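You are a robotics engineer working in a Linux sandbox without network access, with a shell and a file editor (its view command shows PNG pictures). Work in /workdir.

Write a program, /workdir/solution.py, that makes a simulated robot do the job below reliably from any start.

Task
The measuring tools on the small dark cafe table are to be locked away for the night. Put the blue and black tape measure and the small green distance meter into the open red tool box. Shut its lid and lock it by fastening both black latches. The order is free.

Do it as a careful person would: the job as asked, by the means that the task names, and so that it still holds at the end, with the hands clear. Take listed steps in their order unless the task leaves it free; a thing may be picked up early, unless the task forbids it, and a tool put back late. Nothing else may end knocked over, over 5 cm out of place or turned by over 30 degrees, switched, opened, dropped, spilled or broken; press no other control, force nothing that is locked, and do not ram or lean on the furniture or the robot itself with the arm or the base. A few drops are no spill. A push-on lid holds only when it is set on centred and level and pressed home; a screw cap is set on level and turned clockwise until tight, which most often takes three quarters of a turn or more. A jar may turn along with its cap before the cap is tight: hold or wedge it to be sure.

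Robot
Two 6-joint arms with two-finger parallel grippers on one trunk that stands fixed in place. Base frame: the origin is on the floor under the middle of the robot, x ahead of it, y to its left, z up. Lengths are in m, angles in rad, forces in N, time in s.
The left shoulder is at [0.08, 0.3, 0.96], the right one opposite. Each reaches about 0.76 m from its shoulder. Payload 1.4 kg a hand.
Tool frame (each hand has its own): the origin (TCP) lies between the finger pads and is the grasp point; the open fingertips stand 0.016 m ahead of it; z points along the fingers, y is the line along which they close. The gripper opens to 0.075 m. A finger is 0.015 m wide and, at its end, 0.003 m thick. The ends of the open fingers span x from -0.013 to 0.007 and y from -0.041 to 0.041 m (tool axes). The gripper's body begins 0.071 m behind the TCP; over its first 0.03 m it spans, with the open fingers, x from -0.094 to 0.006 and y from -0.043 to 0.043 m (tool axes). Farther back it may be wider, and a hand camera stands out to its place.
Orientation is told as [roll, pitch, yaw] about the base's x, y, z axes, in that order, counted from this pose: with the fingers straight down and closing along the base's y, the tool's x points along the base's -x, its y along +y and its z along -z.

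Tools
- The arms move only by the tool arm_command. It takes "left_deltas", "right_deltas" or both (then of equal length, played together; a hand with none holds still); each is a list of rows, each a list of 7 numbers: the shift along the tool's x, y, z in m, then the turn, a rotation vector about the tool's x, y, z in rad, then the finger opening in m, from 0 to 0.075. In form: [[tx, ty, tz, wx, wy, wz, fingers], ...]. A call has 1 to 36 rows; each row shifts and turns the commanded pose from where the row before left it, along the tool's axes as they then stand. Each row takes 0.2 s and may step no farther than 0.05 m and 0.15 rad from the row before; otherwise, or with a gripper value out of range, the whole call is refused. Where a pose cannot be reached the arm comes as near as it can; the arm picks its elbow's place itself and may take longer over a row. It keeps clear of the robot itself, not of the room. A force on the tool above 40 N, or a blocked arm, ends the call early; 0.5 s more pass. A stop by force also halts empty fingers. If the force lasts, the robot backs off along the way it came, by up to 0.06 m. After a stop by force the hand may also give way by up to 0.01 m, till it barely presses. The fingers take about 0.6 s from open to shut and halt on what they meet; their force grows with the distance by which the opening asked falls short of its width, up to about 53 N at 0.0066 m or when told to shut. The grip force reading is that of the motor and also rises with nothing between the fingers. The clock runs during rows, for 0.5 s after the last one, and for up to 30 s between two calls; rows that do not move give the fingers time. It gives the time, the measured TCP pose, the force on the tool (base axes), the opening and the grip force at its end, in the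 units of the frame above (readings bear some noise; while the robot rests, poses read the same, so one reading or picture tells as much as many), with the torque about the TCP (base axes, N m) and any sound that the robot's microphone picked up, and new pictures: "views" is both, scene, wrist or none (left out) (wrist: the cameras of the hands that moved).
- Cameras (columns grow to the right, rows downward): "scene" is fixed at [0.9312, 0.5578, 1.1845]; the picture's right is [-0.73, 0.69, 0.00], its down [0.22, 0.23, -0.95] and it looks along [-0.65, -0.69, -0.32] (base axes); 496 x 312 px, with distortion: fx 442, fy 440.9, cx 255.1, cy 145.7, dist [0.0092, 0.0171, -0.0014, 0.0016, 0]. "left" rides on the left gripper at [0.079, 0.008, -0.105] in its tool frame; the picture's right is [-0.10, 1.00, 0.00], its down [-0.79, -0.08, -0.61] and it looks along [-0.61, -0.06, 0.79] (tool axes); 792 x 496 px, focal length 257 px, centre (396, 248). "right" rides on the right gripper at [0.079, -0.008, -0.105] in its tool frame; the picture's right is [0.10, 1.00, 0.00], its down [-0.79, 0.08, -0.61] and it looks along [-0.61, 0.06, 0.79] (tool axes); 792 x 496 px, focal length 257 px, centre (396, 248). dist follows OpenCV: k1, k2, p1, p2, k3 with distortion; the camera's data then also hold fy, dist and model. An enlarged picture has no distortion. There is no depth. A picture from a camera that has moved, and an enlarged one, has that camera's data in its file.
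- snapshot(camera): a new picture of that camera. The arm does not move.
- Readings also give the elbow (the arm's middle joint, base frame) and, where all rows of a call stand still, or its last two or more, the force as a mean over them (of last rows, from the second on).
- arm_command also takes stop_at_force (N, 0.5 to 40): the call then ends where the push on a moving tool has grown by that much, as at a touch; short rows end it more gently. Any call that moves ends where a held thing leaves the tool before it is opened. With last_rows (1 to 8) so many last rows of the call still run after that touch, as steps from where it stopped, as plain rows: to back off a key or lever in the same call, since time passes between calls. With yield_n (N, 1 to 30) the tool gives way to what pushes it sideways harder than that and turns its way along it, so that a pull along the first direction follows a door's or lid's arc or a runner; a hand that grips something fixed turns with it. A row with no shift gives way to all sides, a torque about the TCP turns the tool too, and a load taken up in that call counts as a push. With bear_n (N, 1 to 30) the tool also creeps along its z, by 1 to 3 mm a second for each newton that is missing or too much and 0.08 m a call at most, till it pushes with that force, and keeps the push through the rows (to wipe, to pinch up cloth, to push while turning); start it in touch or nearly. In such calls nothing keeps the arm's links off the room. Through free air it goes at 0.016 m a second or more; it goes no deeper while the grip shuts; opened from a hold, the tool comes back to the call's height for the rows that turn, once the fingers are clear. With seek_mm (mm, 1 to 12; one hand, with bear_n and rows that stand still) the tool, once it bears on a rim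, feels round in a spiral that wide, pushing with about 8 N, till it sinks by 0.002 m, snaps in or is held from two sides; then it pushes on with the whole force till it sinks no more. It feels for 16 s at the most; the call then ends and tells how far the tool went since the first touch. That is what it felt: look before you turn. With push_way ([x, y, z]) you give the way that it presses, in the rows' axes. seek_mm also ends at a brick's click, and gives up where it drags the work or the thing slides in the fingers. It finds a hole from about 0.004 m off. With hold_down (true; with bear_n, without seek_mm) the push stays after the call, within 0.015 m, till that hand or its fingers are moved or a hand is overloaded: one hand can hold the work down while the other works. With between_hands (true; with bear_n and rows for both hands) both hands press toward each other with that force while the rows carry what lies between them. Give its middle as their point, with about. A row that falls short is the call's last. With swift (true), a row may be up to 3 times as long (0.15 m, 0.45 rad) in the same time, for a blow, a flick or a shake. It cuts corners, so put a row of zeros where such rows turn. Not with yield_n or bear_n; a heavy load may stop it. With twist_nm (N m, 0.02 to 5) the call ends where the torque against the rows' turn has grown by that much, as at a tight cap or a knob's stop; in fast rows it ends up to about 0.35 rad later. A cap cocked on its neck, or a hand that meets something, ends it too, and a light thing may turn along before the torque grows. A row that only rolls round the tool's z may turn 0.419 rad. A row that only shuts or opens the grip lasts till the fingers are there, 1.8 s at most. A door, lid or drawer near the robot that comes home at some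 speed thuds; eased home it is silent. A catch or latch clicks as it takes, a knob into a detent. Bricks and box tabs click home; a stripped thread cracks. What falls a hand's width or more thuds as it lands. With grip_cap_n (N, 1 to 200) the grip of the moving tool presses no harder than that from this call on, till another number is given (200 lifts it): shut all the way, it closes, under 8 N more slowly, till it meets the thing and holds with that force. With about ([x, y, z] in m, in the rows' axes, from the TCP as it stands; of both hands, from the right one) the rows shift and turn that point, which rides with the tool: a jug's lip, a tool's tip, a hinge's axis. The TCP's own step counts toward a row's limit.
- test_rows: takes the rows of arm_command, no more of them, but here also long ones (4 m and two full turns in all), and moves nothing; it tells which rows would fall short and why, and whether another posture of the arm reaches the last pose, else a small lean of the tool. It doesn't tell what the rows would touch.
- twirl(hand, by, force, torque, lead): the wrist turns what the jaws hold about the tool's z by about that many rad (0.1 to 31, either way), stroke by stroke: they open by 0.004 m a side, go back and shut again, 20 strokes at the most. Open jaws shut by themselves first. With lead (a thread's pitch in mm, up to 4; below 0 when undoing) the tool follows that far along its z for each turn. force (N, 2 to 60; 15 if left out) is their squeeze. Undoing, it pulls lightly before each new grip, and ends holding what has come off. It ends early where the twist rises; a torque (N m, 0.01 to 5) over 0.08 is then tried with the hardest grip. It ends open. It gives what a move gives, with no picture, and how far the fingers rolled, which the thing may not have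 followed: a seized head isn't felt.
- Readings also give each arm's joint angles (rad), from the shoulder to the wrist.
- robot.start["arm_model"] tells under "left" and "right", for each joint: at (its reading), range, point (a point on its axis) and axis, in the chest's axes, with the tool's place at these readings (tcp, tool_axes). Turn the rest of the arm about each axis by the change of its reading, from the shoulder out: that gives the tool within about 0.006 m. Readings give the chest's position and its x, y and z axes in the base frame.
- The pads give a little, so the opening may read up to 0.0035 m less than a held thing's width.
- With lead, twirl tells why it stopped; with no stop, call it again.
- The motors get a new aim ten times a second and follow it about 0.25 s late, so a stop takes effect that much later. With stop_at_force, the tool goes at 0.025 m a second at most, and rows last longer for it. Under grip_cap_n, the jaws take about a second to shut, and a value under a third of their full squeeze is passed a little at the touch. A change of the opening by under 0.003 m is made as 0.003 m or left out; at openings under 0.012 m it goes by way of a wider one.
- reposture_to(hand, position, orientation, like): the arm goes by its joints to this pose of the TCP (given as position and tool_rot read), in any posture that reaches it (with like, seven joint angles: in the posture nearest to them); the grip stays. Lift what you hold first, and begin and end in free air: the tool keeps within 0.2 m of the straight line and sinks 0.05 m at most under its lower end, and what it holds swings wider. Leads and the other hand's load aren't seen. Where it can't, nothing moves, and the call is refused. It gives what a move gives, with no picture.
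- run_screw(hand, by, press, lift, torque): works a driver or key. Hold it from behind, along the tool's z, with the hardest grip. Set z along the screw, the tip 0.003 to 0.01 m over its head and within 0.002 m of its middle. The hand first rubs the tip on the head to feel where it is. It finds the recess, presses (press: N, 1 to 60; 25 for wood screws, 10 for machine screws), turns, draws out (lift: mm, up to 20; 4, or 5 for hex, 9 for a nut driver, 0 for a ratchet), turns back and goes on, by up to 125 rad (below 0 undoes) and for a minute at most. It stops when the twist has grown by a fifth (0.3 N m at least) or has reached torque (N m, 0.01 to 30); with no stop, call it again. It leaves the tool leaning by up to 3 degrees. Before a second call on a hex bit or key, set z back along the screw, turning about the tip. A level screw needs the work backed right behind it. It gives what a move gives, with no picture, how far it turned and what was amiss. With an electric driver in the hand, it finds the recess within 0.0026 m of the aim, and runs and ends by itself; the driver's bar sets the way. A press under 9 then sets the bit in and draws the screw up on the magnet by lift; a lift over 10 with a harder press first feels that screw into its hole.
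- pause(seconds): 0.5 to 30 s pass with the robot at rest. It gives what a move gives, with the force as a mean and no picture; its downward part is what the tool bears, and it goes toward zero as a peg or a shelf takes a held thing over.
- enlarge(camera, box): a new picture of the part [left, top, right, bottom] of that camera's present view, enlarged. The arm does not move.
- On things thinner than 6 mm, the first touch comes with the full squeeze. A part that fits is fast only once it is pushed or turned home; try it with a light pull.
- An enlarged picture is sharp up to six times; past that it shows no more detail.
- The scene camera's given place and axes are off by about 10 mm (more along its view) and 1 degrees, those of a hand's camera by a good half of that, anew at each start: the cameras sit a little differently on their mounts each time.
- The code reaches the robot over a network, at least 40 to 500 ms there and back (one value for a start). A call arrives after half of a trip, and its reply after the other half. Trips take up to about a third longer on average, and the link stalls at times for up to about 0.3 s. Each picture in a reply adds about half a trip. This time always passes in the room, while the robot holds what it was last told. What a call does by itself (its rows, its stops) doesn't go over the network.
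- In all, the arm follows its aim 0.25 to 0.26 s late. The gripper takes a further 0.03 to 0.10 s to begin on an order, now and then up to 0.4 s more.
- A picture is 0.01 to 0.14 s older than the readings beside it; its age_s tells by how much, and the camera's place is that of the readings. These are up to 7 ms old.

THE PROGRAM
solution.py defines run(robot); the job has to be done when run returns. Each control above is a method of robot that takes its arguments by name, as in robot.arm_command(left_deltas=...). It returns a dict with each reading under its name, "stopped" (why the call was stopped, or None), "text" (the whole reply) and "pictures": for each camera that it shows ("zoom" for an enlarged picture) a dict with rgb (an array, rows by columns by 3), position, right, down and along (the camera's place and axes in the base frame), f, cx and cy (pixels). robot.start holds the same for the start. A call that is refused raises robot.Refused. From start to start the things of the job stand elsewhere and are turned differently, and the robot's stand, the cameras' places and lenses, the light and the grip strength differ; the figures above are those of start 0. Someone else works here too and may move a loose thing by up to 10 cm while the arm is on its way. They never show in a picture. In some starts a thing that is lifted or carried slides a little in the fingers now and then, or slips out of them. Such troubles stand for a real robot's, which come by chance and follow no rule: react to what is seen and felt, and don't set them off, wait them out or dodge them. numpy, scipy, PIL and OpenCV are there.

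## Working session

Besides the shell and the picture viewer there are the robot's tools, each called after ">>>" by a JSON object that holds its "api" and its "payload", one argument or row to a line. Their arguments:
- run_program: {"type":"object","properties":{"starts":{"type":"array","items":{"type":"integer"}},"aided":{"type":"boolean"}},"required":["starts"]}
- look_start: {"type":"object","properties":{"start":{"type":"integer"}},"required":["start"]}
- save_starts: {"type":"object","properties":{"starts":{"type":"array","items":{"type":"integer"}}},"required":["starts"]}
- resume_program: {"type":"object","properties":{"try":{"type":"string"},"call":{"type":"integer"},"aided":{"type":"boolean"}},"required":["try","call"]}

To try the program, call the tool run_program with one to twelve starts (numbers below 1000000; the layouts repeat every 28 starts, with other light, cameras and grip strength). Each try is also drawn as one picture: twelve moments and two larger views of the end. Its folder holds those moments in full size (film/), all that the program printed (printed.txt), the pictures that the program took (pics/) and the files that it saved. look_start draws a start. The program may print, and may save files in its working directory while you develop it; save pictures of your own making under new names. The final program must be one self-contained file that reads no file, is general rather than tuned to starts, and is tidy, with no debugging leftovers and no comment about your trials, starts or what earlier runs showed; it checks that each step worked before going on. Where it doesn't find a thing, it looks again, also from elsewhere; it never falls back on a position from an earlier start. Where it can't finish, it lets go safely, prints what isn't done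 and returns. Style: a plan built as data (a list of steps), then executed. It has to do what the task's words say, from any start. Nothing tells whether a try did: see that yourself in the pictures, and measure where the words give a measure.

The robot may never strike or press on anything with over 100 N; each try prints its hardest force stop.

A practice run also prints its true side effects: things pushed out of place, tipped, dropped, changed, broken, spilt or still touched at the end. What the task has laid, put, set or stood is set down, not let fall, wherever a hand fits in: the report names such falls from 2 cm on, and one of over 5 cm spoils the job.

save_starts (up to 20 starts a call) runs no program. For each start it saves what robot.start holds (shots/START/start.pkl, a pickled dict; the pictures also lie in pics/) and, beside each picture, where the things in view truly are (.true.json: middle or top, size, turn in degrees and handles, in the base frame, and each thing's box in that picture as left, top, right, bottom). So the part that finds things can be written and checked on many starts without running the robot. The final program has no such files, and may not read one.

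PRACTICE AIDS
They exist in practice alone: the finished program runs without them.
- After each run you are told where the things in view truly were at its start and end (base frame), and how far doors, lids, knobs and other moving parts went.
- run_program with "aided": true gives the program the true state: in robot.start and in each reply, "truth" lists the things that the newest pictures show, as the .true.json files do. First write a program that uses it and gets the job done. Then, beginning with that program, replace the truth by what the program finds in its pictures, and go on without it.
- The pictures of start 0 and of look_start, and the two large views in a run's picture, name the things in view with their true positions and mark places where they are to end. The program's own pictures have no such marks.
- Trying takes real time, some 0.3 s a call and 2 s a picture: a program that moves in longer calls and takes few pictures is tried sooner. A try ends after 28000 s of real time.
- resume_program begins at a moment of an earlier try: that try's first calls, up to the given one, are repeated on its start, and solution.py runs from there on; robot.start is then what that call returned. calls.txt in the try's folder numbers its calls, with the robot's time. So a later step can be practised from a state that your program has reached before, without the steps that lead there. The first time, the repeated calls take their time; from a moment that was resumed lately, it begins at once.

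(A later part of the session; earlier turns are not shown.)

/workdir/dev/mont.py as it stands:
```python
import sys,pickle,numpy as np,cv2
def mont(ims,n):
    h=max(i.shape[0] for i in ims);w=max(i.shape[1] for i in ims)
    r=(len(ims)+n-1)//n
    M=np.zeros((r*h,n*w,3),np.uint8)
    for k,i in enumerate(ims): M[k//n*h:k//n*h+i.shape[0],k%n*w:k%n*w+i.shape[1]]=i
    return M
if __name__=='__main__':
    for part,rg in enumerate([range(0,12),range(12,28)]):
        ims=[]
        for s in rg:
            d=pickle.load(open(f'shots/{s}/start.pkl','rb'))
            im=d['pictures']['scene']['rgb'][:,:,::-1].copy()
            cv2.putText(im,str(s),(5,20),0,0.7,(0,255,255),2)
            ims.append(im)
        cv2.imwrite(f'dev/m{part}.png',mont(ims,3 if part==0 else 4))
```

```bash
cd /workdir; cat dev/solution_dev.py; cat dev/wrap.py; cat dev/lib.py; free -m
```

```text
exec(open('/workdir/dev/lib.py').read());exec(open('/workdir/dev/wrap.py').read())
main=run;DROPS=0
def run(robot): logged_run(robot,main)
# dev wrapper: logs all calls (replayable), writes a trace file and overlays
import traceback
class Logged:
    def __init__(s,robot,replay=None):
        s._r=robot;s._log=[];s._replay=replay;s.start=robot.start if robot else replay[0][2];s._log.append(('start',{},s.start));s.Refused=getattr(robot,'Refused',ValueError);s._truth={t['name']:t for t in s.start.get('truth',[]) if 'centre' in t}
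    def __getattr__(s,name):
        def call(**kw):
            if s._replay:
                if len(s._log)>=len(s._replay): raise SystemExit('replay over')
                n,k,r=s._replay[len(s._log)]
                if n!=name: raise SystemExit(f'replay diverged at {len(s._log)} {n} {name}')
            else:
                if name=='arm_command' and DROPS: kw=drop(kw)
                r=getattr(s._r,name)(**kw)
            s._log.append((name,kw,r))
            for t in [t for t in r.get('truth',[]) if 'centre' in t]:
                o=s._truth.get(t['name']);s._truth[t['name']]=t
                if o and t['name'] in('tape measure','laser distance meter','red tool box') and 'left_position' in r:
                    d=np.subtract(t['centre'],o['centre']);dy=(t['yaw']-o['yaw']+90)%180-90
                    if (np.linalg.norm(d)>.008 or abs(dy)>6) and min(np.linalg.norm(np.subtract(t['centre'],r[h+'_position'])) for h in HANDS)>.045: T('MOVED',t['name'],(d*1000).round(),round(dy))
            if name=='arm_command':
                h='left' if 'left_deltas' in kw else 'right';odd=[l for l in r['text'].split('\n') if not l.startswith(('time','left_','right_','chest','left joints','right joints','truth'))]
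                T(f"#{len(s._log)-1} t{r['time']:.0f} {h[0]} n{len(kw[h+'_deltas'])} p{np.array(r[h+'_position'])*100} F{np.array(r[h+'_force'])} o{r[h+'_opening']}",r['stopped'] or '',*[o[:200] for o in odd],depth=2)
            return r
        return call
TR=[];DROPS=0;ARMS=[];RNG=np.random.default_rng(int(time.time()*1000)%100000);DROPPED=set()
def drop(kw):
    # practice only: lets the held thing go once on its way, to try the recovery
    A=ARMS[-1] if ARMS else None
    for h in HANDS:
        if A and A.loads[h] and h+'_deltas' in kw and A.loads[h].thing.name not in DROPPED and any(f.name=='travel' for f in traceback.extract_stack()):
            rows=[list(r) for r in kw[h+'_deltas']]
            if len(rows)<8: continue
            DROPPED.add(A.loads[h].thing.name);k=int(RNG.integers(1,len(rows)-1));rows=rows[:k+2]
            for r in rows[k:]: r[6]=min(.075,A.loads[h].width+.008)
            A.robot._r.arm_command(**{h+'_deltas':rows});T('PRINT DROP',k,len(kw[h+'_deltas']));C=A.world.chains[h];P=C.forward(A.aims[h])
            for r in rows: P=P@nudge(np.array(r[:6]))
            A.resync=(h,C.solve(P))
            return {h+'_deltas':[[0]*7]*3}
    return kw
def T(*a,depth=0):
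    st=[f.name for f in traceback.extract_stack() if '/src/f_' in f.filename or '/src/g_e' in f.filename]
    TR.append(' '.join(map(str,a))+('  <'+'/'.join(st[-2:])+'>' if depth else ''))
PICS=[];FR=[]
def instrument(L):
    def wrap(cls,name,after):
        f=getattr(cls,name)
        def g(self,*a,**k):
            r=f(self,*a,**k);after(self,r,*a,**k);return r
        setattr(cls,name,g)
    def err(W,t):
        TP=true_poses(L._truth)
        if t.pose is None: return 'None'
        b=spot(inverse(W.box()),t.pose[:3,3])*1000;out=f'at {b.round()} up{np.argmax(np.abs(t.pose[2,:3]))}'
        if t.name in TP and 'box' in TP:
            P=W.box()@inverse(TP['box'])@TP[t.name];R=P[:3,:3].T@t.pose[:3,:3]
            out+=f' err {((t.pose-P)[:3,3]*1000).round()} {(np.degrees(np.arctan2(R[1,0],R[0,0]))+90)%180-90:.0f}'
        return out
    def aft(what):
        def f(W,r,t,p):
            T(f'   {what} {t.name[0]} {p.camera} {r} {np.array(getattr(p,"note",0))} {err(W,t)}')
            if PICS and PICS[-1][0] is p: PICS[-1][2]=overlay(W,p)
        return f
    wrap(World,'confirm',aft('confirm'));wrap(World,'discover',aft('discover'))
    def latch(W,r,p,side):
        t=L._truth.get('red tool box %s latch'%('first','second')[side>0],{});T(f'   latch {side} {r} {np.array(p.note)} true',t.get('now'))
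    wrap(World,'measure_latch',latch)
    def strained(A,r,postures,forces):
        W=A.world;T('   strain',*[f"{h[0]} tip{(spot(inverse(W.box())@A.tool(h),(0,0,FINGERTIP))*1000).round()} ask{(f@W.box()[:3,:3]).round()} F{(np.array(A.reply.get(h+'_mean force',A.reply[h+'_force']))@W.box()[:3,:3]).round()}" for h,f in forces.items()])
    wrap(Arms,'strain',strained)
    def glided(A,r,h,path,paces):
        W=A.world;e=six_of(inverse(W.arm(h).forward(path[-1]))@A.tool(h));TR[-1]+=f" e{((A.tool(h)-W.arm(h).forward(path[-1]))[:3,3]*1000).round().astype(int)} {np.degrees(np.linalg.norm(e[3:])):.0f}"
    wrap(Arms,'glide',glided)
    import builtins
    globals()['print']=lambda *a:(builtins.print(*a),T('PRINT',*a))
    def looked(A,p,cam):
        W=A.world;T(f'#{len(L._log)-1} look {cam} {p.fitted} {np.array(getattr(p,"note",0))} box {W.state[:3]*1000} {np.degrees(W.state[3:5])}',depth=1);PICS.append([p,len(L._log)-1,overlay(W,p)]);FR.append(dict(cam=cam,k=len(L._log)-1,reply={k:v for k,v in A.reply.items() if k not in('pictures','truth')},eye=p.eye,state=W.state.copy(),spread=W.spread.copy(),fitted=p.fitted,truth=dict(L._truth),poses=[t.pose for t in W.things],latches=dict(W.latches),held={h:l and (l.thing.name,l.hold) for h,l in A.loads.items()}))
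    wrap(Arms,'look',looked)
    wrap(Arms,'__init__',lambda A,*a:ARMS.append(A))
    def played(A,r,*a,**k):
        h=A.__dict__.pop('resync',None)
        if h: h,q=h;A.sags[h],A.drags[h]=np.zeros((2,6));A.aims[h]=q;A.surveyed.discard(h)
    wrap(Arms,'play',played)
    g=globals()
    for n in('plan_transfer','plan_sharing','plan_staging','plan_packing'):
        def mk(f,n):
            def w(*a,**k):
                r=f(*a,**k)
                if '/src/d_' not in traceback.extract_stack()[-2].filename: T('  ',n,'%.2f'%r.cost,*((a[1].name,r.grasp.hand,'%.2f pitch %.2f'%(r.grasp.cost,r.grasp.pitch),r.packer) if n=='plan_transfer' else (r.posture,)))
                return r
            return w
        g[n]=mk(g[n],n)
def finish(L,save=True):
    import os
    open('trace.txt','w').write('\n'.join(TR)+'\n');os.makedirs('ov',exist_ok=True)
    for p,k,im in PICS: cv2.imwrite(f'ov/{k:03d}{p.camera[0]}.jpg',im)
    if save: pickle.dump(L._log,open('log.pkl','wb'));pickle.dump(FR,open('frames.pkl','wb'))
def logged_run(robot,main,replay=None):
    L=Logged(robot,replay);instrument(L);t0=time.process_time()
    try: main(L)
    except Exception: e=traceback.format_exc();T(e);print(e[-600:])
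    finally: T('cpu %.0f'%(time.process_time()-t0));finish(L,replay is None)
import sys,pickle,time,json,glob
sys.path.insert(0,'/workdir/dev')
for _f in sorted(glob.glob('/workdir/src/[a-y]_*.py')): exec(compile(open(_f).read(),_f,'exec'))
from mont import mont
np.set_printoptions(precision=2,suppress=True,linewidth=190)
def start(s): return pickle.load(open(f'/workdir/shots/{s}/start.pkl','rb'))
def truth(s): return {t['name']:t for c in ('scene','left','right') for t in json.load(open(f'/workdir/shots/{s}/pics/000_{c}.true.json'))['things']}
def true_poses(T):
    out={}
    if 'red tool box' in T: c=T['red tool box']['centre'];out['box']=pose((c[0],c[1],.735),about(Z,np.radians(T['red tool box']['yaw']-90)))
    if 'tape measure' in T: out['tape measure']=pose(T['tape measure']['centre'],about(Z,np.radians(T['tape measure']['yaw'])))
    if 'laser distance meter' in T: out['distance meter']=pose(T['laser distance meter']['centre'],about(Z,np.radians(T['laser distance meter']['yaw']-90)))
    return out
def overlay(W,p,sc=1):
    im=p.rgb[:,:,::-1].copy();m=W.robot_mask(p,p.lens,p.eye);im[m>0]=im[m>0]//2+50
    T=inverse(p.eye)@W.box();part,pts,_=W.outline_marks(p,m,W.state)
    for k,q in zip(part,pts): cv2.circle(im,tuple(p.lens.pixels(spot(T@(lid_frame(W.lid) if k else np.eye(4)),q)).round().astype(int)),1,(0,255,255),-1)
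    for t in W.things:
        if t.pose is not None:
            for q in carry(inverse(p.eye)@t.pose,block_points(-t.half,t.half,.008)):
                if q[2]>.02: cv2.circle(im,tuple(p.lens.pixels(q).round().astype(int)),1,(255,0,255),-1)
    return cv2.resize(im,None,fx=sc,fy=sc,interpolation=cv2.INTER_AREA)
               total        used        free      shared  buff/cache   available
Mem:            3984         342        3063          13         807        3642
Swap:              0           0           0
```

```bash
cd /workdir; cat src/c_sight.py
```

```text
# ---------------------------------------------------------------- pictures

HANDS = ('left', 'right')
NEAR = 0.01


def colour_maps(rgb):
    """How surely each pixel is red, green or blue (0 to 1), and how strong and how pure its red is."""
    r, g, b = cv2.GaussianBlur(rgb.astype(np.float32), (0, 0), 0.7).transpose(2, 0, 1)
    red = (r - np.maximum(g, b) - 1.5 * np.maximum(g - b, 0)) / (r + 25)
    green = (g - np.maximum(0.6 * r + 0.4 * b, b)) / (g + 25)
    blue = (b - g - 0.3 * np.maximum(r - g, 0)) / (b + 25)
    return {'red': np.clip((red - 0.17) / 0.15, 0, 1), 'green': np.clip((green - 0.05) / 0.07, 0, 1),
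            'blue': np.clip((blue - 0.06) / 0.13, 0, 1), 'redness': r - (g + b) / 2,
            'purity': (r - np.maximum(g, b)) / (r + 8)}


def sample(image, pixels):
    pixels = pixels.astype(np.float32)
    return cv2.remap(image, pixels[..., 0], pixels[..., 1], cv2.INTER_LINEAR,
                     borderMode=cv2.BORDER_REPLICATE)


class Lens:
    """A pinhole camera with a picture of a given size; points are in its own frame."""

    def __init__(self, focal, centre, shape):
        self.focal, self.centre, self.shape = focal, np.array(centre, float), tuple(shape)
        self.matrix = np.array([[focal, 0, centre[0]], [0, focal, centre[1]], [0, 0, 1]])

    def smaller(self, factor):
        return Lens(self.focal / factor, (self.centre + 0.5) / factor - 0.5,
                    [size // factor for size in self.shape])

    def pixels(self, points):
        return points[..., :2] / np.maximum(points[..., 2:], NEAR) * self.focal + self.centre

    def rays(self, pixels):
        flat = (np.asarray(pixels, float) - self.centre) / self.focal
        return np.concatenate([flat, np.ones(flat.shape[:-1] + (1,))], -1)

    def holds(self, pixels, border=0):
        return ((pixels >= border) & (pixels <= np.array(self.shape[::-1]) - 1 - border)).all(-1)

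    def canvas(self):
        return np.zeros(self.shape, np.uint8)

    def paint(self, canvas, solid, frame, value=1):
        """Fill the outline of that part of a solid which lies before the lens."""
        points = carry(frame, solid.corners)
        if points[:, 2].min() < NEAR:
            a, b = carry(frame, solid.ends[:, 0]), carry(frame, solid.ends[:, 1])
            cut = (a[:, 2] < NEAR) != (b[:, 2] < NEAR)
            a, b = a[cut], b[cut]
            points = np.vstack([points[points[:, 2] >= NEAR],
                                a + (b - a) * ((NEAR - a[:, 2]) / (b[:, 2] - a[:, 2]))[:, None]])
        if len(points) > 2:
            outline = cv2.convexHull((self.pixels(points) * 16).astype(np.int32))
            cv2.fillConvexPoly(canvas, outline, int(value), shift=4)

    def paint_balls(self, canvas, centres, radii):
        coarse, distances = self.smaller(4), np.linalg.norm(centres, axis=1)
        ahead = (centres[:, 2] > 0) & (distances > radii)
        if ahead.any():
            rays = unit(coarse.rays(np.mgrid[:coarse.shape[1], :coarse.shape[0]].T)).astype(np.float32)
            cones = centres[ahead] / np.sqrt(distances[ahead] ** 2 - radii[ahead] ** 2)[:, None]
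            hit = ((rays @ cones.T.astype(np.float32)).max(-1) > 1).astype(np.uint8)
            canvas |= cv2.resize(hit, self.shape[::-1], interpolation=cv2.INTER_NEAREST)


class Picture:
    """One picture, free of distortion, with the arms' readings that go with it."""

    def __init__(self, camera, data, joints, openings):
        self.camera, self.joints, self.openings = camera, joints, openings
        self.rgb = np.ascontiguousarray(data['rgb'])
        self.lens = Lens(data['f'], (data['cx'] - 0.5, data['cy'] - 0.5), self.rgb.shape[:2])
        if data.get('dist') is not None:
            bent = self.lens.matrix.copy()
            bent[1, 1] = data.get('fy', data['f'])
            self.rgb = cv2.undistort(self.rgb, bent, np.array(data['dist']), None, self.lens.matrix)
        axes = Rotation.from_matrix(np.c_[data['right'], data['down'], data['along']]).as_matrix()
        self.told = pose(data['position'], axes)
        self.maps = colour_maps(self.rgb)
        self.eye, self.fitted, self.at_odds = None, False, False

    def red_edges(self, pixels, outward, reach):
        """How far along each outward direction the red ends, and whether it does."""
        steps = np.arange(-reach - 5, reach + 5.1, 0.5)
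        line = pixels[:, None] + outward[:, None] * steps[:, None]
        drop = ndimage.correlate1d(sample(self.maps['red'], line), np.r_[[1] * 8, 0, [-1] * 8] / 8, 1,
                                   mode='nearest') * (np.abs(steps) <= reach)
        rows, best = np.arange(len(pixels)), np.argmax(drop - 0.3 * np.abs(steps) / reach, 1)
        round_it = (best[:, None] + np.arange(-7, 6)).clip(1, len(steps) - 2)
        redness = sample(self.maps['redness'], line)
        fall = np.maximum(redness[rows[:, None], round_it - 1] - redness[rows[:, None], round_it + 1], 0)
        fall = np.maximum(fall - 0.4 * fall.max(1, keepdims=True), 0) + 1e-6
        return (fall * steps[round_it]).sum(1) / fall.sum(1), drop[rows, best] > 0.6

    def contrast(self):
        level = np.log(cv2.GaussianBlur(self.rgb.astype(np.float32), (0, 0), 0.8) + 20)
        return np.sqrt((cv2.Sobel(level, -1, 1, 0) ** 2 + cv2.Sobel(level, -1, 0, 1) ** 2).sum(2))


class CloseUp:
    """A small square view round a point of a picture, against which poses of a shape are tried."""

    def __init__(self, picture, point, span, grain):
        ahead = point - picture.eye[:3, 3]
        self.depth, size = np.linalg.norm(ahead), int(span / grain)
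        across = unit(np.cross(picture.eye[:3, 1], ahead))
        self.eye = pose(picture.eye[:3, 3], np.c_[across, np.cross(unit(ahead), across), unit(ahead)])
        self.lens = Lens(self.depth / grain, ((size - 1) / 2,) * 2, (size, size))
        self.rays = self.lens.rays(np.mgrid[:size, :size].T) @ self.eye[:3, :3].T
        local = self.rays @ picture.eye[:3, :3]
        self.maps, self.pixels = picture.maps, picture.lens.pixels(local)
        self.shown = picture.lens.holds(self.pixels, 2) & (local[..., 2] > NEAR)
        self.layers = self.colour = self.worth = None

    def depths(self, solid, frame):
        """How far off each pixel shows a solid; infinite where it doesn't."""
        eye, rays = spot(inverse(frame), self.eye[:3, 3]), self.rays.reshape(-1, 3) @ frame[:3, :3]
        return solid.entry(eye, rays).reshape(self.shown.shape)

    def seek(self, layers, colour):
        """Look for a shape by its colour."""
        self.layers, self.colour = layers, colour * self.shown
        self.worth = ((1 - 2 * colour) * self.shown).astype(np.float32)

    def seek_before_red(self, solids):
        """Look for solids by their whole outline, where all else that is shown is red."""
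        purity = sample(self.maps['purity'], self.pixels)
        usual = max(0.3, np.percentile(purity[self.shown], 80)) if self.shown.any() else 1.0
        self.seek(lambda eye: [(solid, True) for solid in solids], np.clip((0.76 - purity / usual) / 0.25, 0, 1))

    def drawn(self, place):
        seen, canvas = inverse(self.eye) @ place, self.lens.canvas()
        for solid, coloured in self.layers(inverse(seen)[:3, 3]):
            self.lens.paint(canvas, solid, seen, coloured)
        return canvas

    def costs(self, places):
        return np.array([cv2.sumElems(self.worth * self.drawn(place))[0] for place in places])

    def shown_share(self, place):
        canvas = self.drawn(place)
        return (canvas * self.shown).sum() / max(canvas.sum(), 1)

    def agreement(self, place):
        """The overlap of the drawn colour with the seen, and how much of it shows, in square mm."""
        canvas = self.drawn(place) * self.shown
        nearby = cv2.dilate(canvas, np.ones((15, 15), np.uint8))
        both = (canvas * self.colour).sum()
        grain = np.linalg.norm(place[:3, 3] - self.eye[:3, 3]) / self.lens.focal * 1000
        return 2 * both / max(canvas.sum() + (nearby * self.colour).sum(), 1), canvas.sum() * grain ** 2


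# A finger's outline as its hand's camera sees it: x, thickness and z in the tool frame.
FINGER_OUTLINE = np.array([
    (11.7, 19.6, -58.9), (8.1, 21.8, -50.8), (6.4, 17.5, -35.5), (7.1, 10.9, -22.0),
    (6.4, 7.0, -10.5), (5.0, 4.5, 9.6), (7.0, 1.0, 14.5), (3.5, -0.3, 14.9), (-5.9, 0.1, 15.6),
    (-20.6, 0.2, -2.0), (-41.0, 1.3, -26.6)]) / 1000


def mount_error(pictures, mount):
    """How a hand's camera sits off its told mount, from its own open fingers; None if unclear."""
    lens, contrast = pictures[0].lens, np.median([p.contrast() for p in pictures], 0)
    x, thick, z = FINGER_OUTLINE.T
    corners = np.array([np.c_[x, side * (WIDE / 2 + thick), z] for side in (-1, 1)])
    runs = np.diff(corners, axis=1)
    points = np.concatenate([corners[:, :-1] + t * runs for t in (0.17, 0.5, 0.83)]).reshape(-1, 3)
    runs = np.concatenate([runs] * 3).reshape(-1, 3)
    shifts = np.mgrid[-14:15, -14:15, -14:15:2].reshape(3, -1).T / 1000
    soft = cv2.GaussianBlur(np.minimum(contrast, 0.8), (0, 0), 1.0)
    fit = sample(soft, lens.pixels(carry(inverse(mount), points) - shifts[:, None])).mean(1)
    error = np.r_[shifts[np.argmax(fit - 160 * (shifts ** 2).sum(1))], 0, 0, 0]
    usual = np.repeat([0.017, 0.027], 3)

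    def seen(six, where=points):
        return lens.pixels(carry(inverse(mount @ nudge(six)), where))

    for reach in (4, 2.5):
        pixels = seen(error)
        across = unit(seen(error, points + 0.01 * runs) - pixels)[:, ::-1] * (1, -1)
        steps = np.arange(-reach, reach + 0.1, 0.25)
        line = sample(contrast, pixels[:, None] + across[:, None] * steps[:, None])
        best = np.argmax(np.minimum(line, 1.5) * (1 - 0.3 * np.abs(steps) / reach) + 0.01 * line, 1)
        found = (line[np.arange(len(best)), best] > 0.25) & (np.abs(steps[best]) < reach)
        edges = pixels + across * steps[best][:, None]
        result = least_squares(
            lambda z: np.r_[((seen(z * usual) - edges) * across).sum(1) * found / 0.7, z],
            error / usual, loss='cauchy')
        error = result.x * usual
    return error if (found & (np.abs(result.fun[:-6]) < 1.5)).mean() > 0.6 else None


# ---------------------------------------------------------------- what is known of the scene

BOX, LID, SCENE, PLAY = slice(0, 4), 4, slice(5, 11), slice(11, 17)
ARM = {'left': slice(17, 29), 'right': slice(29, 41)}
MOUNT = {'left': slice(41, 47), 'right': slice(47, 53)}
Fit = namedtuple('Fit', 'share marks surprise state spread')
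NO_FIT = Fit(0.0, 0, 0.0, None, None)
# The part of the table, in the box's frame, on which the things are looked for.
TABLE_X, TABLE_Y = (-0.15, 0.43), (-0.27, 0.22)
OUTLINE_AREA = 1200


class World:
    """A Kalman filter over the box, its lid and the errors of both arms and all three cameras.

    The red box is the landmark: each picture of its outline corrects all of these together.
    """

    def __init__(self, start):
        self.chains = {h: Chain(start['arm_model'][h], np.array(start['chest position'])) for h in HANDS}
        self.state, doubt = np.zeros(53), np.zeros(53)
        doubt[BOX], doubt[LID] = (0.04, 0.04, 0.03, 0.15), 0.1
        doubt[SCENE] = (0.008, 0.008, 0.014, 0.014, 0.014, 0.014)
        for hand in HANDS:
            doubt[ARM[hand]] = (0.012, 0.012, 0.012, 0.012, 0.012, 0.004,
                                0.02, 0.02, 0.02, 0.05, 0.025, 0.025)
            doubt[MOUNT[hand]] = (0.005, 0.005, 0.005, 0.007, 0.007, 0.007)
        self.spread, self.first_doubt = np.diag(doubt ** 2), doubt
        self.latches = {-1: LATCH_OPEN, 1: LATCH_OPEN}
        self.things = [tape_measure(), distance_meter()]
        self.portraits = {hand: [] for hand in HANDS}
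        own = [picture for picture in self.pictures(start) if picture.camera in HANDS]
        self.lenses = {picture.camera: picture.lens for picture in own}
        self.mounts = {picture.camera: self.told_mount(picture) for picture in own}

    def box(self, state=None):
        state = self.state if state is None else state
        return pose(state[..., :3], about(Z, state[..., 3]))

    @property
    def lid(self):
        return self.state[LID]

    def arm(self, hand, state=None):
        state = self.state if state is None else state
        return TrueChain(self.chains[hand], state[..., ARM[hand]])

    def pictures(self, reply):
        joints = {h: np.array(reply[h + '_joint angles'])[self.chains[h].used] for h in HANDS}
        openings = {h: reply[h + '_opening'] for h in HANDS}
        return [Picture(camera, data, joints, openings) for camera, data in reply['pictures'].items()]

    def told_mount(self, picture):
        return inverse(self.chains[picture.camera].forward(picture.joints[picture.camera])) @ picture.told

    def mount(self, picture, state):
        return self.told_mount(picture) @ nudge(state[..., MOUNT[picture.camera]])

    def eye(self, picture, state):
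        """Where the picture's camera truly was."""
        if picture.camera not in HANDS:
            return picture.told @ nudge(state[..., SCENE])
        tool = self.arm(picture.camera, state).forward(picture.joints[picture.camera])
        return tool @ nudge(state[..., PLAY]) @ self.mount(picture, state)

    def robot_mask(self, picture, lens, eye, depth=np.inf):
        """The pixels that the robot covers nearer than depth, for a lens at the picture's eye."""
        mask, back = lens.canvas(), inverse(eye)
        for hand in HANDS:
            arm, q, opening = self.arm(hand), picture.joints[hand], picture.openings[hand]
            body = Body(arm, opening, upper_arm=True)
            centres = carry(back, body.placed(q))
            shown = np.linalg.norm(centres, axis=1) < depth
            if hand == picture.camera:
                shown &= body.link < 5
                margin = 0.002 + 1.2 * math.sqrt(np.diag(self.spread)[MOUNT[hand]][:3].max())
                tool = back @ picture.eye @ inverse(self.mount(picture, self.state))
                parts = [np.vstack(finger_corners(opening, side)) for side in (-1, 1)]
                parts.append(block_points((-0.094, -0.062, -0.085), (0.008, 0.062, -0.056), 1.0))
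                for part in parts:
                    grown = part[:, None] + margin * np.vstack([np.eye(3), -np.eye(3)])
                    lens.paint(mask, Solid(grown.reshape(-1, 3)), tool)
            lens.paint_balls(mask, centres[shown], body.radii[shown] + 0.012)
        return mask

    def red_parts(self, state):
        return [(BOX_BODY, np.eye(4)), (LID_BODY, lid_frame(state[LID]))]

    def red_fit(self, picture, mask, factor):
        """A cost for states: minus the pixels of red, less those of other colours, in the box."""
        lens = picture.lens.smaller(factor)
        worth = 0.6 * (1 - picture.maps['red']) * (mask == 0) - picture.maps['red']
        worth = cv2.resize(worth, lens.shape[::-1], interpolation=cv2.INTER_AREA)

        def cost(states):
            costs = []
< truncated lines 295-322 >
...nce < 2.0:
                found += [search(cost, np.r_[foot, heading, LID_OPEN], (0.06, 0.06, 0.04, 0.3, 0.05), 10, 48)
                          for heading in np.linspace(0.5, 1.5, 7) * np.pi]
        found = [search(cost, guess, (0.02, 0.02, 0.015, 0.08, 0.04), 12)
                 for _, guess in sorted(found, key=lambda f: f[0])[:3]]
        fits = [self.fit_outline(picture, states(guess[None])[0], self.spread) for _, guess in found]
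        return self.adopt(picture, max(fits, key=lambda fit: fit.share, default=NO_FIT))

    def outline_marks(self, picture, mask, state):
        """Points of the box's outline that the picture can show: on which part, where, which way."""
        seen = inverse(self.eye(picture, state)) @ self.box(state)
        parts = self.red_parts(state)
        others = [(LATCH_BODY, latch_frame(*latch)) for latch in self.latches.items()]
        others += [(thing.body, inverse(self.box(state)) @ thing.pose) for thing in self.things
                   if thing.pose is not None and not self.is_packed(thing)]
        marks = []
        for k, (solid, frame) in enumerate(parts):
            points, outward = solid.outline(inverse(seen @ frame)[:3, 3], 0.008)
            ahead = carry(seen @ frame, points)
            pixels = picture.lens.pixels(ahead)
            shown = (ahead[:, 2] > 0.03) & picture.lens.holds(pixels, 5)
            shown[shown] = mask[tuple(pixels[shown, ::-1].astype(int).T)] == 0
            for other, other_frame in [parts[1 - k]] + others:
                eye = inverse(seen @ other_frame)[:3, 3]
                for step in (0.006, -0.003):
                    rays = carry(inverse(other_frame) @ frame, points + step * outward) - eye
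                    shown &= np.isinf(other.entry(eye, rays))
            across = unit((outward @ (seen @ frame)[:3, :3].T)[:, :2])
            marks.append((np.full(shown.sum(), k), points[shown], across[shown]))
        return [np.concatenate(column) for column in zip(*marks)]

    def mark_pixels(self, picture, states, part, points):
        seen = inverse(self.eye(picture, states)) @ self.box(states)
        on_lid = carry(seen @ lid_frame(states[:, LID]), points)
        return picture.lens.pixels(np.where(part[:, None] == 1, on_lid, carry(seen, points)))

    def fit_outline(self, picture, before, spread):
        """A state, corrected by the box's outline in a picture."""
        picture.eye = self.eye(picture, before)
        depth = np.linalg.norm(spot(self.box(before), 0.2 * Z) - picture.eye[:3, 3])
        mask = self.robot_mask(picture, picture.lens, picture.eye, depth + 0.05)
        spread = spread.copy()
        spread[PLAY, PLAY] = np.diag(np.repeat([0.0015, 0.004], 3) ** 2)
        steps = np.vstack([np.zeros(len(before)), 1e-6 * np.eye(len(before))])
        state = before + self.rough_step(picture, mask, before + steps, spread)
        for reach in (14, 8, 5, 3, 3):
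            part, points, across = self.outline_marks(picture, mask, state)
            if len(part) < 25:
                return NO_FIT
            pixels = self.mark_pixels(picture, state + steps, part, points)
            slopes = ((pixels[1:] - pixels[0]) * across).sum(2).T / 1e-6
            misses, found = picture.red_edges(pixels[0], across, reach)
            misses, left = misses + slopes @ (state - before), np.zeros(len(part))
            for _ in range(5):
                weights = found / (1 + (left / max(0.6, reach / 5)) ** 2) / max(1.0, reach / 4) ** 2
                after = np.linalg.solve(np.eye(len(state)) + spread @ (slopes.T * weights) @ slopes, spread)
                step = after @ slopes.T @ (weights * misses)
                left = misses - slopes @ step
            state = before + step
        surprise = step @ np.linalg.solve(spread, step)
        picture.note = (len(part), (found & (np.abs(left) < 1.2)).mean(), surprise)
        share = ((found & (np.abs(left) < 1.2)).sum() - 6) / len(part)
        return Fit(share * (surprise < 40), len(part), surprise, state, (after + after.T) / 2)

    def adopt(self, picture, fit):
        """Take over a fit's state if it is good, and tell whether; the things keep their places by the box."""
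        picture.fitted = fit.share > 0.53
        picture.at_odds = fit.marks > 60 and (not picture.fitted or fit.surprise > 15)
        picture.eye = self.eye(picture, fit.state if picture.fitted else self.state)
        if not picture.fitted:
            return False
        for thing in self.things:
            if thing.pose is not None:
                thing.pose = self.box(fit.state) @ inverse(self.box()) @ thing.pose
        self.state, self.spread = fit.state, fit.spread
        self.state[PLAY], self.spread[PLAY], self.spread[:, PLAY] = 0, 0, 0
        return True

    def rough_step(self, picture, mask, states, spread):
        """The change of the first state that best covers the red, where the doubt is wide."""
        seen = inverse(self.eye(picture, states)) @ self.box(states)
        slopes = np.c_[six_of(inverse(seen[0]) @ seen[1:]), states[1:, LID] - states[0, LID]].T / 1e-6
        doubt = slopes @ spread @ slopes.T
        if np.diag(doubt)[3:].max() < 0.012 ** 2 and np.diag(doubt)[:3].max() < 0.005 ** 2:
            return 0.0
        gain = spread @ slopes.T @ np.linalg.solve(doubt, np.linalg.cholesky(doubt))
        fit = self.red_fit(picture, mask, 4)
        return gain @ search(lambda z: fit(states[0] + z @ gain.T) + 3 * (z ** 2).sum(1),
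                             np.zeros(7), np.full(7, 1.3), 16)[1]

    def unsettled(self, shift, lid_angle=None, lid_doubt=0.1):
        """State and spread if the box was pushed by about so much, and the lid is now near an angle."""
        state, spread = self.state.copy(), self.spread.copy()
        spread[BOX, BOX] += np.diag([shift, shift, 0, 4.5 * shift]) ** 2
        if lid_angle is not None:
            state[LID], spread[LID], spread[:, LID] = lid_angle, 0, 0
            spread[LID, LID] = lid_doubt ** 2
        return state, spread

    def unsettle(self, shift, lid_angle=None):
        self.state, self.spread = self.unsettled(shift, lid_angle)

    def forget_arm(self, hand):
        self.portraits[hand] = []
        for where in (ARM[hand], MOUNT[hand]):
            self.state[where], self.spread[where], self.spread[:, where] = 0, 0, 0
            self.spread[where, where] = np.diag(self.first_doubt[where] ** 2)

    def covers_better(self, picture, one, other):
        cost = self.red_fit(picture, self.robot_mask(picture, picture.lens, picture.eye), 4)
        return np.less(*cost(np.array([one.state, other.state])))

    def learn(self, picture):
        """Take in a picture; where the box isn't as expected, allow that it or its lid was moved."""
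        hand = picture.camera
        if hand in HANDS and picture.openings[hand] > WIDE - 0.001 and len(self.portraits[hand]) < 3:
            self.portraits[hand].append(picture)
            if len(self.portraits[hand]) in (1, 3):
                self.learn_mount(hand)
        fit = self.fit_outline(picture, self.state, self.spread)
        for shift, lid_angle in ((0.005, LID_OPEN * (self.lid < LID_OPEN / 2)), (0.04, self.lid)):
            if fit.share < 0.72 and fit is not NO_FIT:
                other = self.fit_outline(picture, *self.unsettled(shift, lid_angle, 0.3))
                if other.share > max(fit.share + 0.15, 0.6) and self.covers_better(picture, other, fit):
                    fit = other
        return self.adopt(picture, fit)

    def learn_mount(self, hand):
        pictures, where = self.portraits[hand], MOUNT[hand]
        error = mount_error(pictures, self.told_mount(pictures[0]))
        if error is not None:
            noise = np.repeat([0.0015, 0.008], 3) * (2 if len(pictures) == 1 else 1)
            gain = self.spread[:, where] @ np.linalg.inv(self.spread[where, where] + np.diag(noise ** 2))
            self.state = self.state + gain @ (error - self.state[where])
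            self.spread = self.spread - gain @ self.spread[where]

    def over_box(self, point):
        return np.abs(spot(inverse(self.box()), point)[:2]).max() < BOX_HALF

    def over_table(self, point):
        x, y, _ = spot(inverse(self.box()), point)
        return TABLE_X[0] < x < TABLE_X[1] and TABLE_Y[0] < y < TABLE_Y[1] and not self.over_box(point)

    def is_packed(self, thing):
        return (thing.pose is not None and self.over_box(thing.pose[:3, 3])
                and thing.pose[2, 3] < self.box()[2, 3] + BOX_HEIGHT - 0.04)

    def close_up(self, picture, thing, point, span, grain):
        """A view round a point, in which to look for a thing: by its colour or, in the box, its outline."""
        view, box = CloseUp(picture, point, span, grain), self.box()
        view.shown &= self.robot_mask(picture, view.lens, view.eye, view.depth) == 0
        others = [(other.hull, other.pose) for other in self.things if other is not thing and other.pose is not None]
        others.append((LID_BLOCK, box @ lid_frame(self.lid)))
        if self.over_box(point):
            view.shown &= np.isfinite(view.depths(BOX_MOUTH, box))
            for solid, frame in others:
                view.shown &= np.isinf(view.depths(solid, frame))
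            view.seek_before_red([thing.body])
            return view
        others += [(BOX_BLOCK, box)] + [(LATCH_BODY, box @ latch_frame(*latch)) for latch in self.latches.items()]
        for solid, frame in others + [(solid, np.eye(4)) for solid in TRUNK_BLOCKS]:
            view.shown &= view.depths(solid, frame) > view.depth
        view.seek(thing.layers, sample(picture.maps[thing.colour], view.pixels))
        return view

    def confirm(self, thing, picture):
        """Refine a thing's pose near where it was: True if it is there, False if not, None if hidden."""
        view = self.close_up(picture, thing, thing.pose[:3, 3], 2 * thing.half[0] + 0.06, 0.0007)
        least_area = OUTLINE_AREA if self.is_packed(thing) else thing.least_area
        if view.agreement(thing.pose)[1] < least_area / 3:
            return None

        def places(x):
            return pose(thing.pose[:3, 3] + x * (1, 1, 0), about(Z, x[:, 2]) @ thing.pose[:3, :3])

        usual = np.array([0.005, 0.005, 0.08])
        best = search(lambda x: view.costs(places(x)) + 6 * ((x / usual) ** 2).sum(1),
                      np.zeros(3), 1.3 * usual, 12, 36)[1]
        place = places(best[None])[0]
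        overlap, area = view.agreement(place)
        picture.note = (overlap, area)
        if overlap < (0.7 if area > 2 * least_area else 0.5) or area < least_area / 3:
            return False
        thing.pose, thing.plainly_seen = place, area > 2 * least_area
        return True

    def blob_spots(self, lens, eye, colour, height, least_area):
        """The points, at a height over the table, of a view's patches of colour; the largest first."""
        patches = cv2.morphologyEx((colour > 0.5).astype(np.uint8), cv2.MORPH_CLOSE, np.ones((5, 5), np.uint8))
        _, _, sizes, middles = cv2.connectedComponentsWithStats(patches)
        for k in 1 + np.argsort(-sizes[1:, 4]):
            ray = eye[:3, :3] @ lens.rays(middles[k])
            depth = (self.box()[2, 3] + height - eye[2, 3]) / min(ray[2], -1e-6)
            if sizes[k, 4] * (1000 * depth / lens.focal) ** 2 > least_area:
                yield eye[:3, 3] + depth * ray

    def likely_spots(self, thing, picture):
        """Places where a picture shows the thing's colour on the table, or anything in the box."""
        spots = []
        for point in self.blob_spots(picture.lens, picture.eye, picture.maps[thing.colour], thing.half[2], 60):
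            if self.over_table(point) and all(np.linalg.norm(point - other) > 0.03 for other in spots):
                spots.append(point)
        view = self.close_up(picture, thing, spot(self.box(), 0.03 * Z), 0.34, 0.002)
        inside = self.blob_spots(view.lens, view.eye, view.colour, thing.half[2], OUTLINE_AREA)
        return spots[:4] + [point for point in inside if self.over_box(point)][:2]

    def discover(self, thing, picture):
        """Search a picture for a thing, in any way that it may lie."""
        found = []
        for point in self.likely_spots(thing, picture):
            view = self.close_up(picture, thing, point, 2 * thing.half[0] + 0.09, 0.0012)
            inside = self.over_box(point)
            for rest in thing.rests:
                def places(x):
                    return thing.resting(self.box()[2, 3] + WALL * inside, rest, *x.T)

                def cost(x):
                    return view.costs(places(x))

                tries = [search(cost, np.r_[point[:2], heading], (0.012, 0.012, 0.4), 7, 30)
                         for heading in np.arange(6) * np.pi / 3]
                worth, best = search(cost, min(tries, key=lambda t: t[0])[1], (0.003, 0.003, 0.1), 8, 30)
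                place, upright = places(best), rest is thing.rests[0]
                overlap, area = view.agreement(place)
                picture.note = (overlap, area)
                least = (0.8, OUTLINE_AREA) if inside else (0.7, thing.least_area) if upright else (0.8, 1000)
                if (overlap > least[0] and area > least[1] and view.shown_share(place) > 0.55
                        and (inside or self.over_table(place[:3, 3]))):
                    found.append((worth * (1.15 if upright and not inside else 1), place, area))
                    if overlap > 0.85 and not inside:
                        break
        if found:
            _, thing.pose, area = min(found, key=lambda f: f[0])
            thing.plainly_seen = area > 2 * thing.least_area
        return bool(found)

    def latch_view(self, picture, side):
        """A view of a latch before the red front of the shut box."""
        box = self.box()
        view = CloseUp(picture, spot(box @ latch_frame(side, 0.3), (0, 0, 0.02)), 0.1, 0.0004)
        behind = [np.isfinite(view.depths(solid, box @ frame)) for solid, frame in RED_FRONT]
        view.shown &= np.any(behind, 0) & (self.robot_mask(picture, view.lens, view.eye, view.depth) == 0)
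        view.seek_before_red(LATCH_PARTS)
        return view

    def measure_latch(self, picture, side):
        """Take a latch's angle from a picture; tell whether it showed clearly."""
        view = self.latch_view(picture, side)

        def places(x):
            return self.box() @ shifted(latch_frame(side, x[:, 0]), x[:, 1:])

        def cost(x):
            return view.costs(places(x)) + 10 * ((x[:, 1:] / 0.0015) ** 2).sum(1)

        angles = np.outer(np.linspace(0, LATCH_OPEN, 15), (1, 0, 0, 0))
        best = search(cost, angles[np.argmin(cost(angles))], (0.08, 0.002, 0.002, 0.002), 20, 42)[1]
        overlap, area = view.agreement(places(best[None])[0])
        picture.note = (overlap, area, np.degrees(best[0]), *best[1:] * 1000)
        if overlap < 0.8 or area < 300:
            return False
        self.latches[side] = max(best[0], 0.0)
        return True
```

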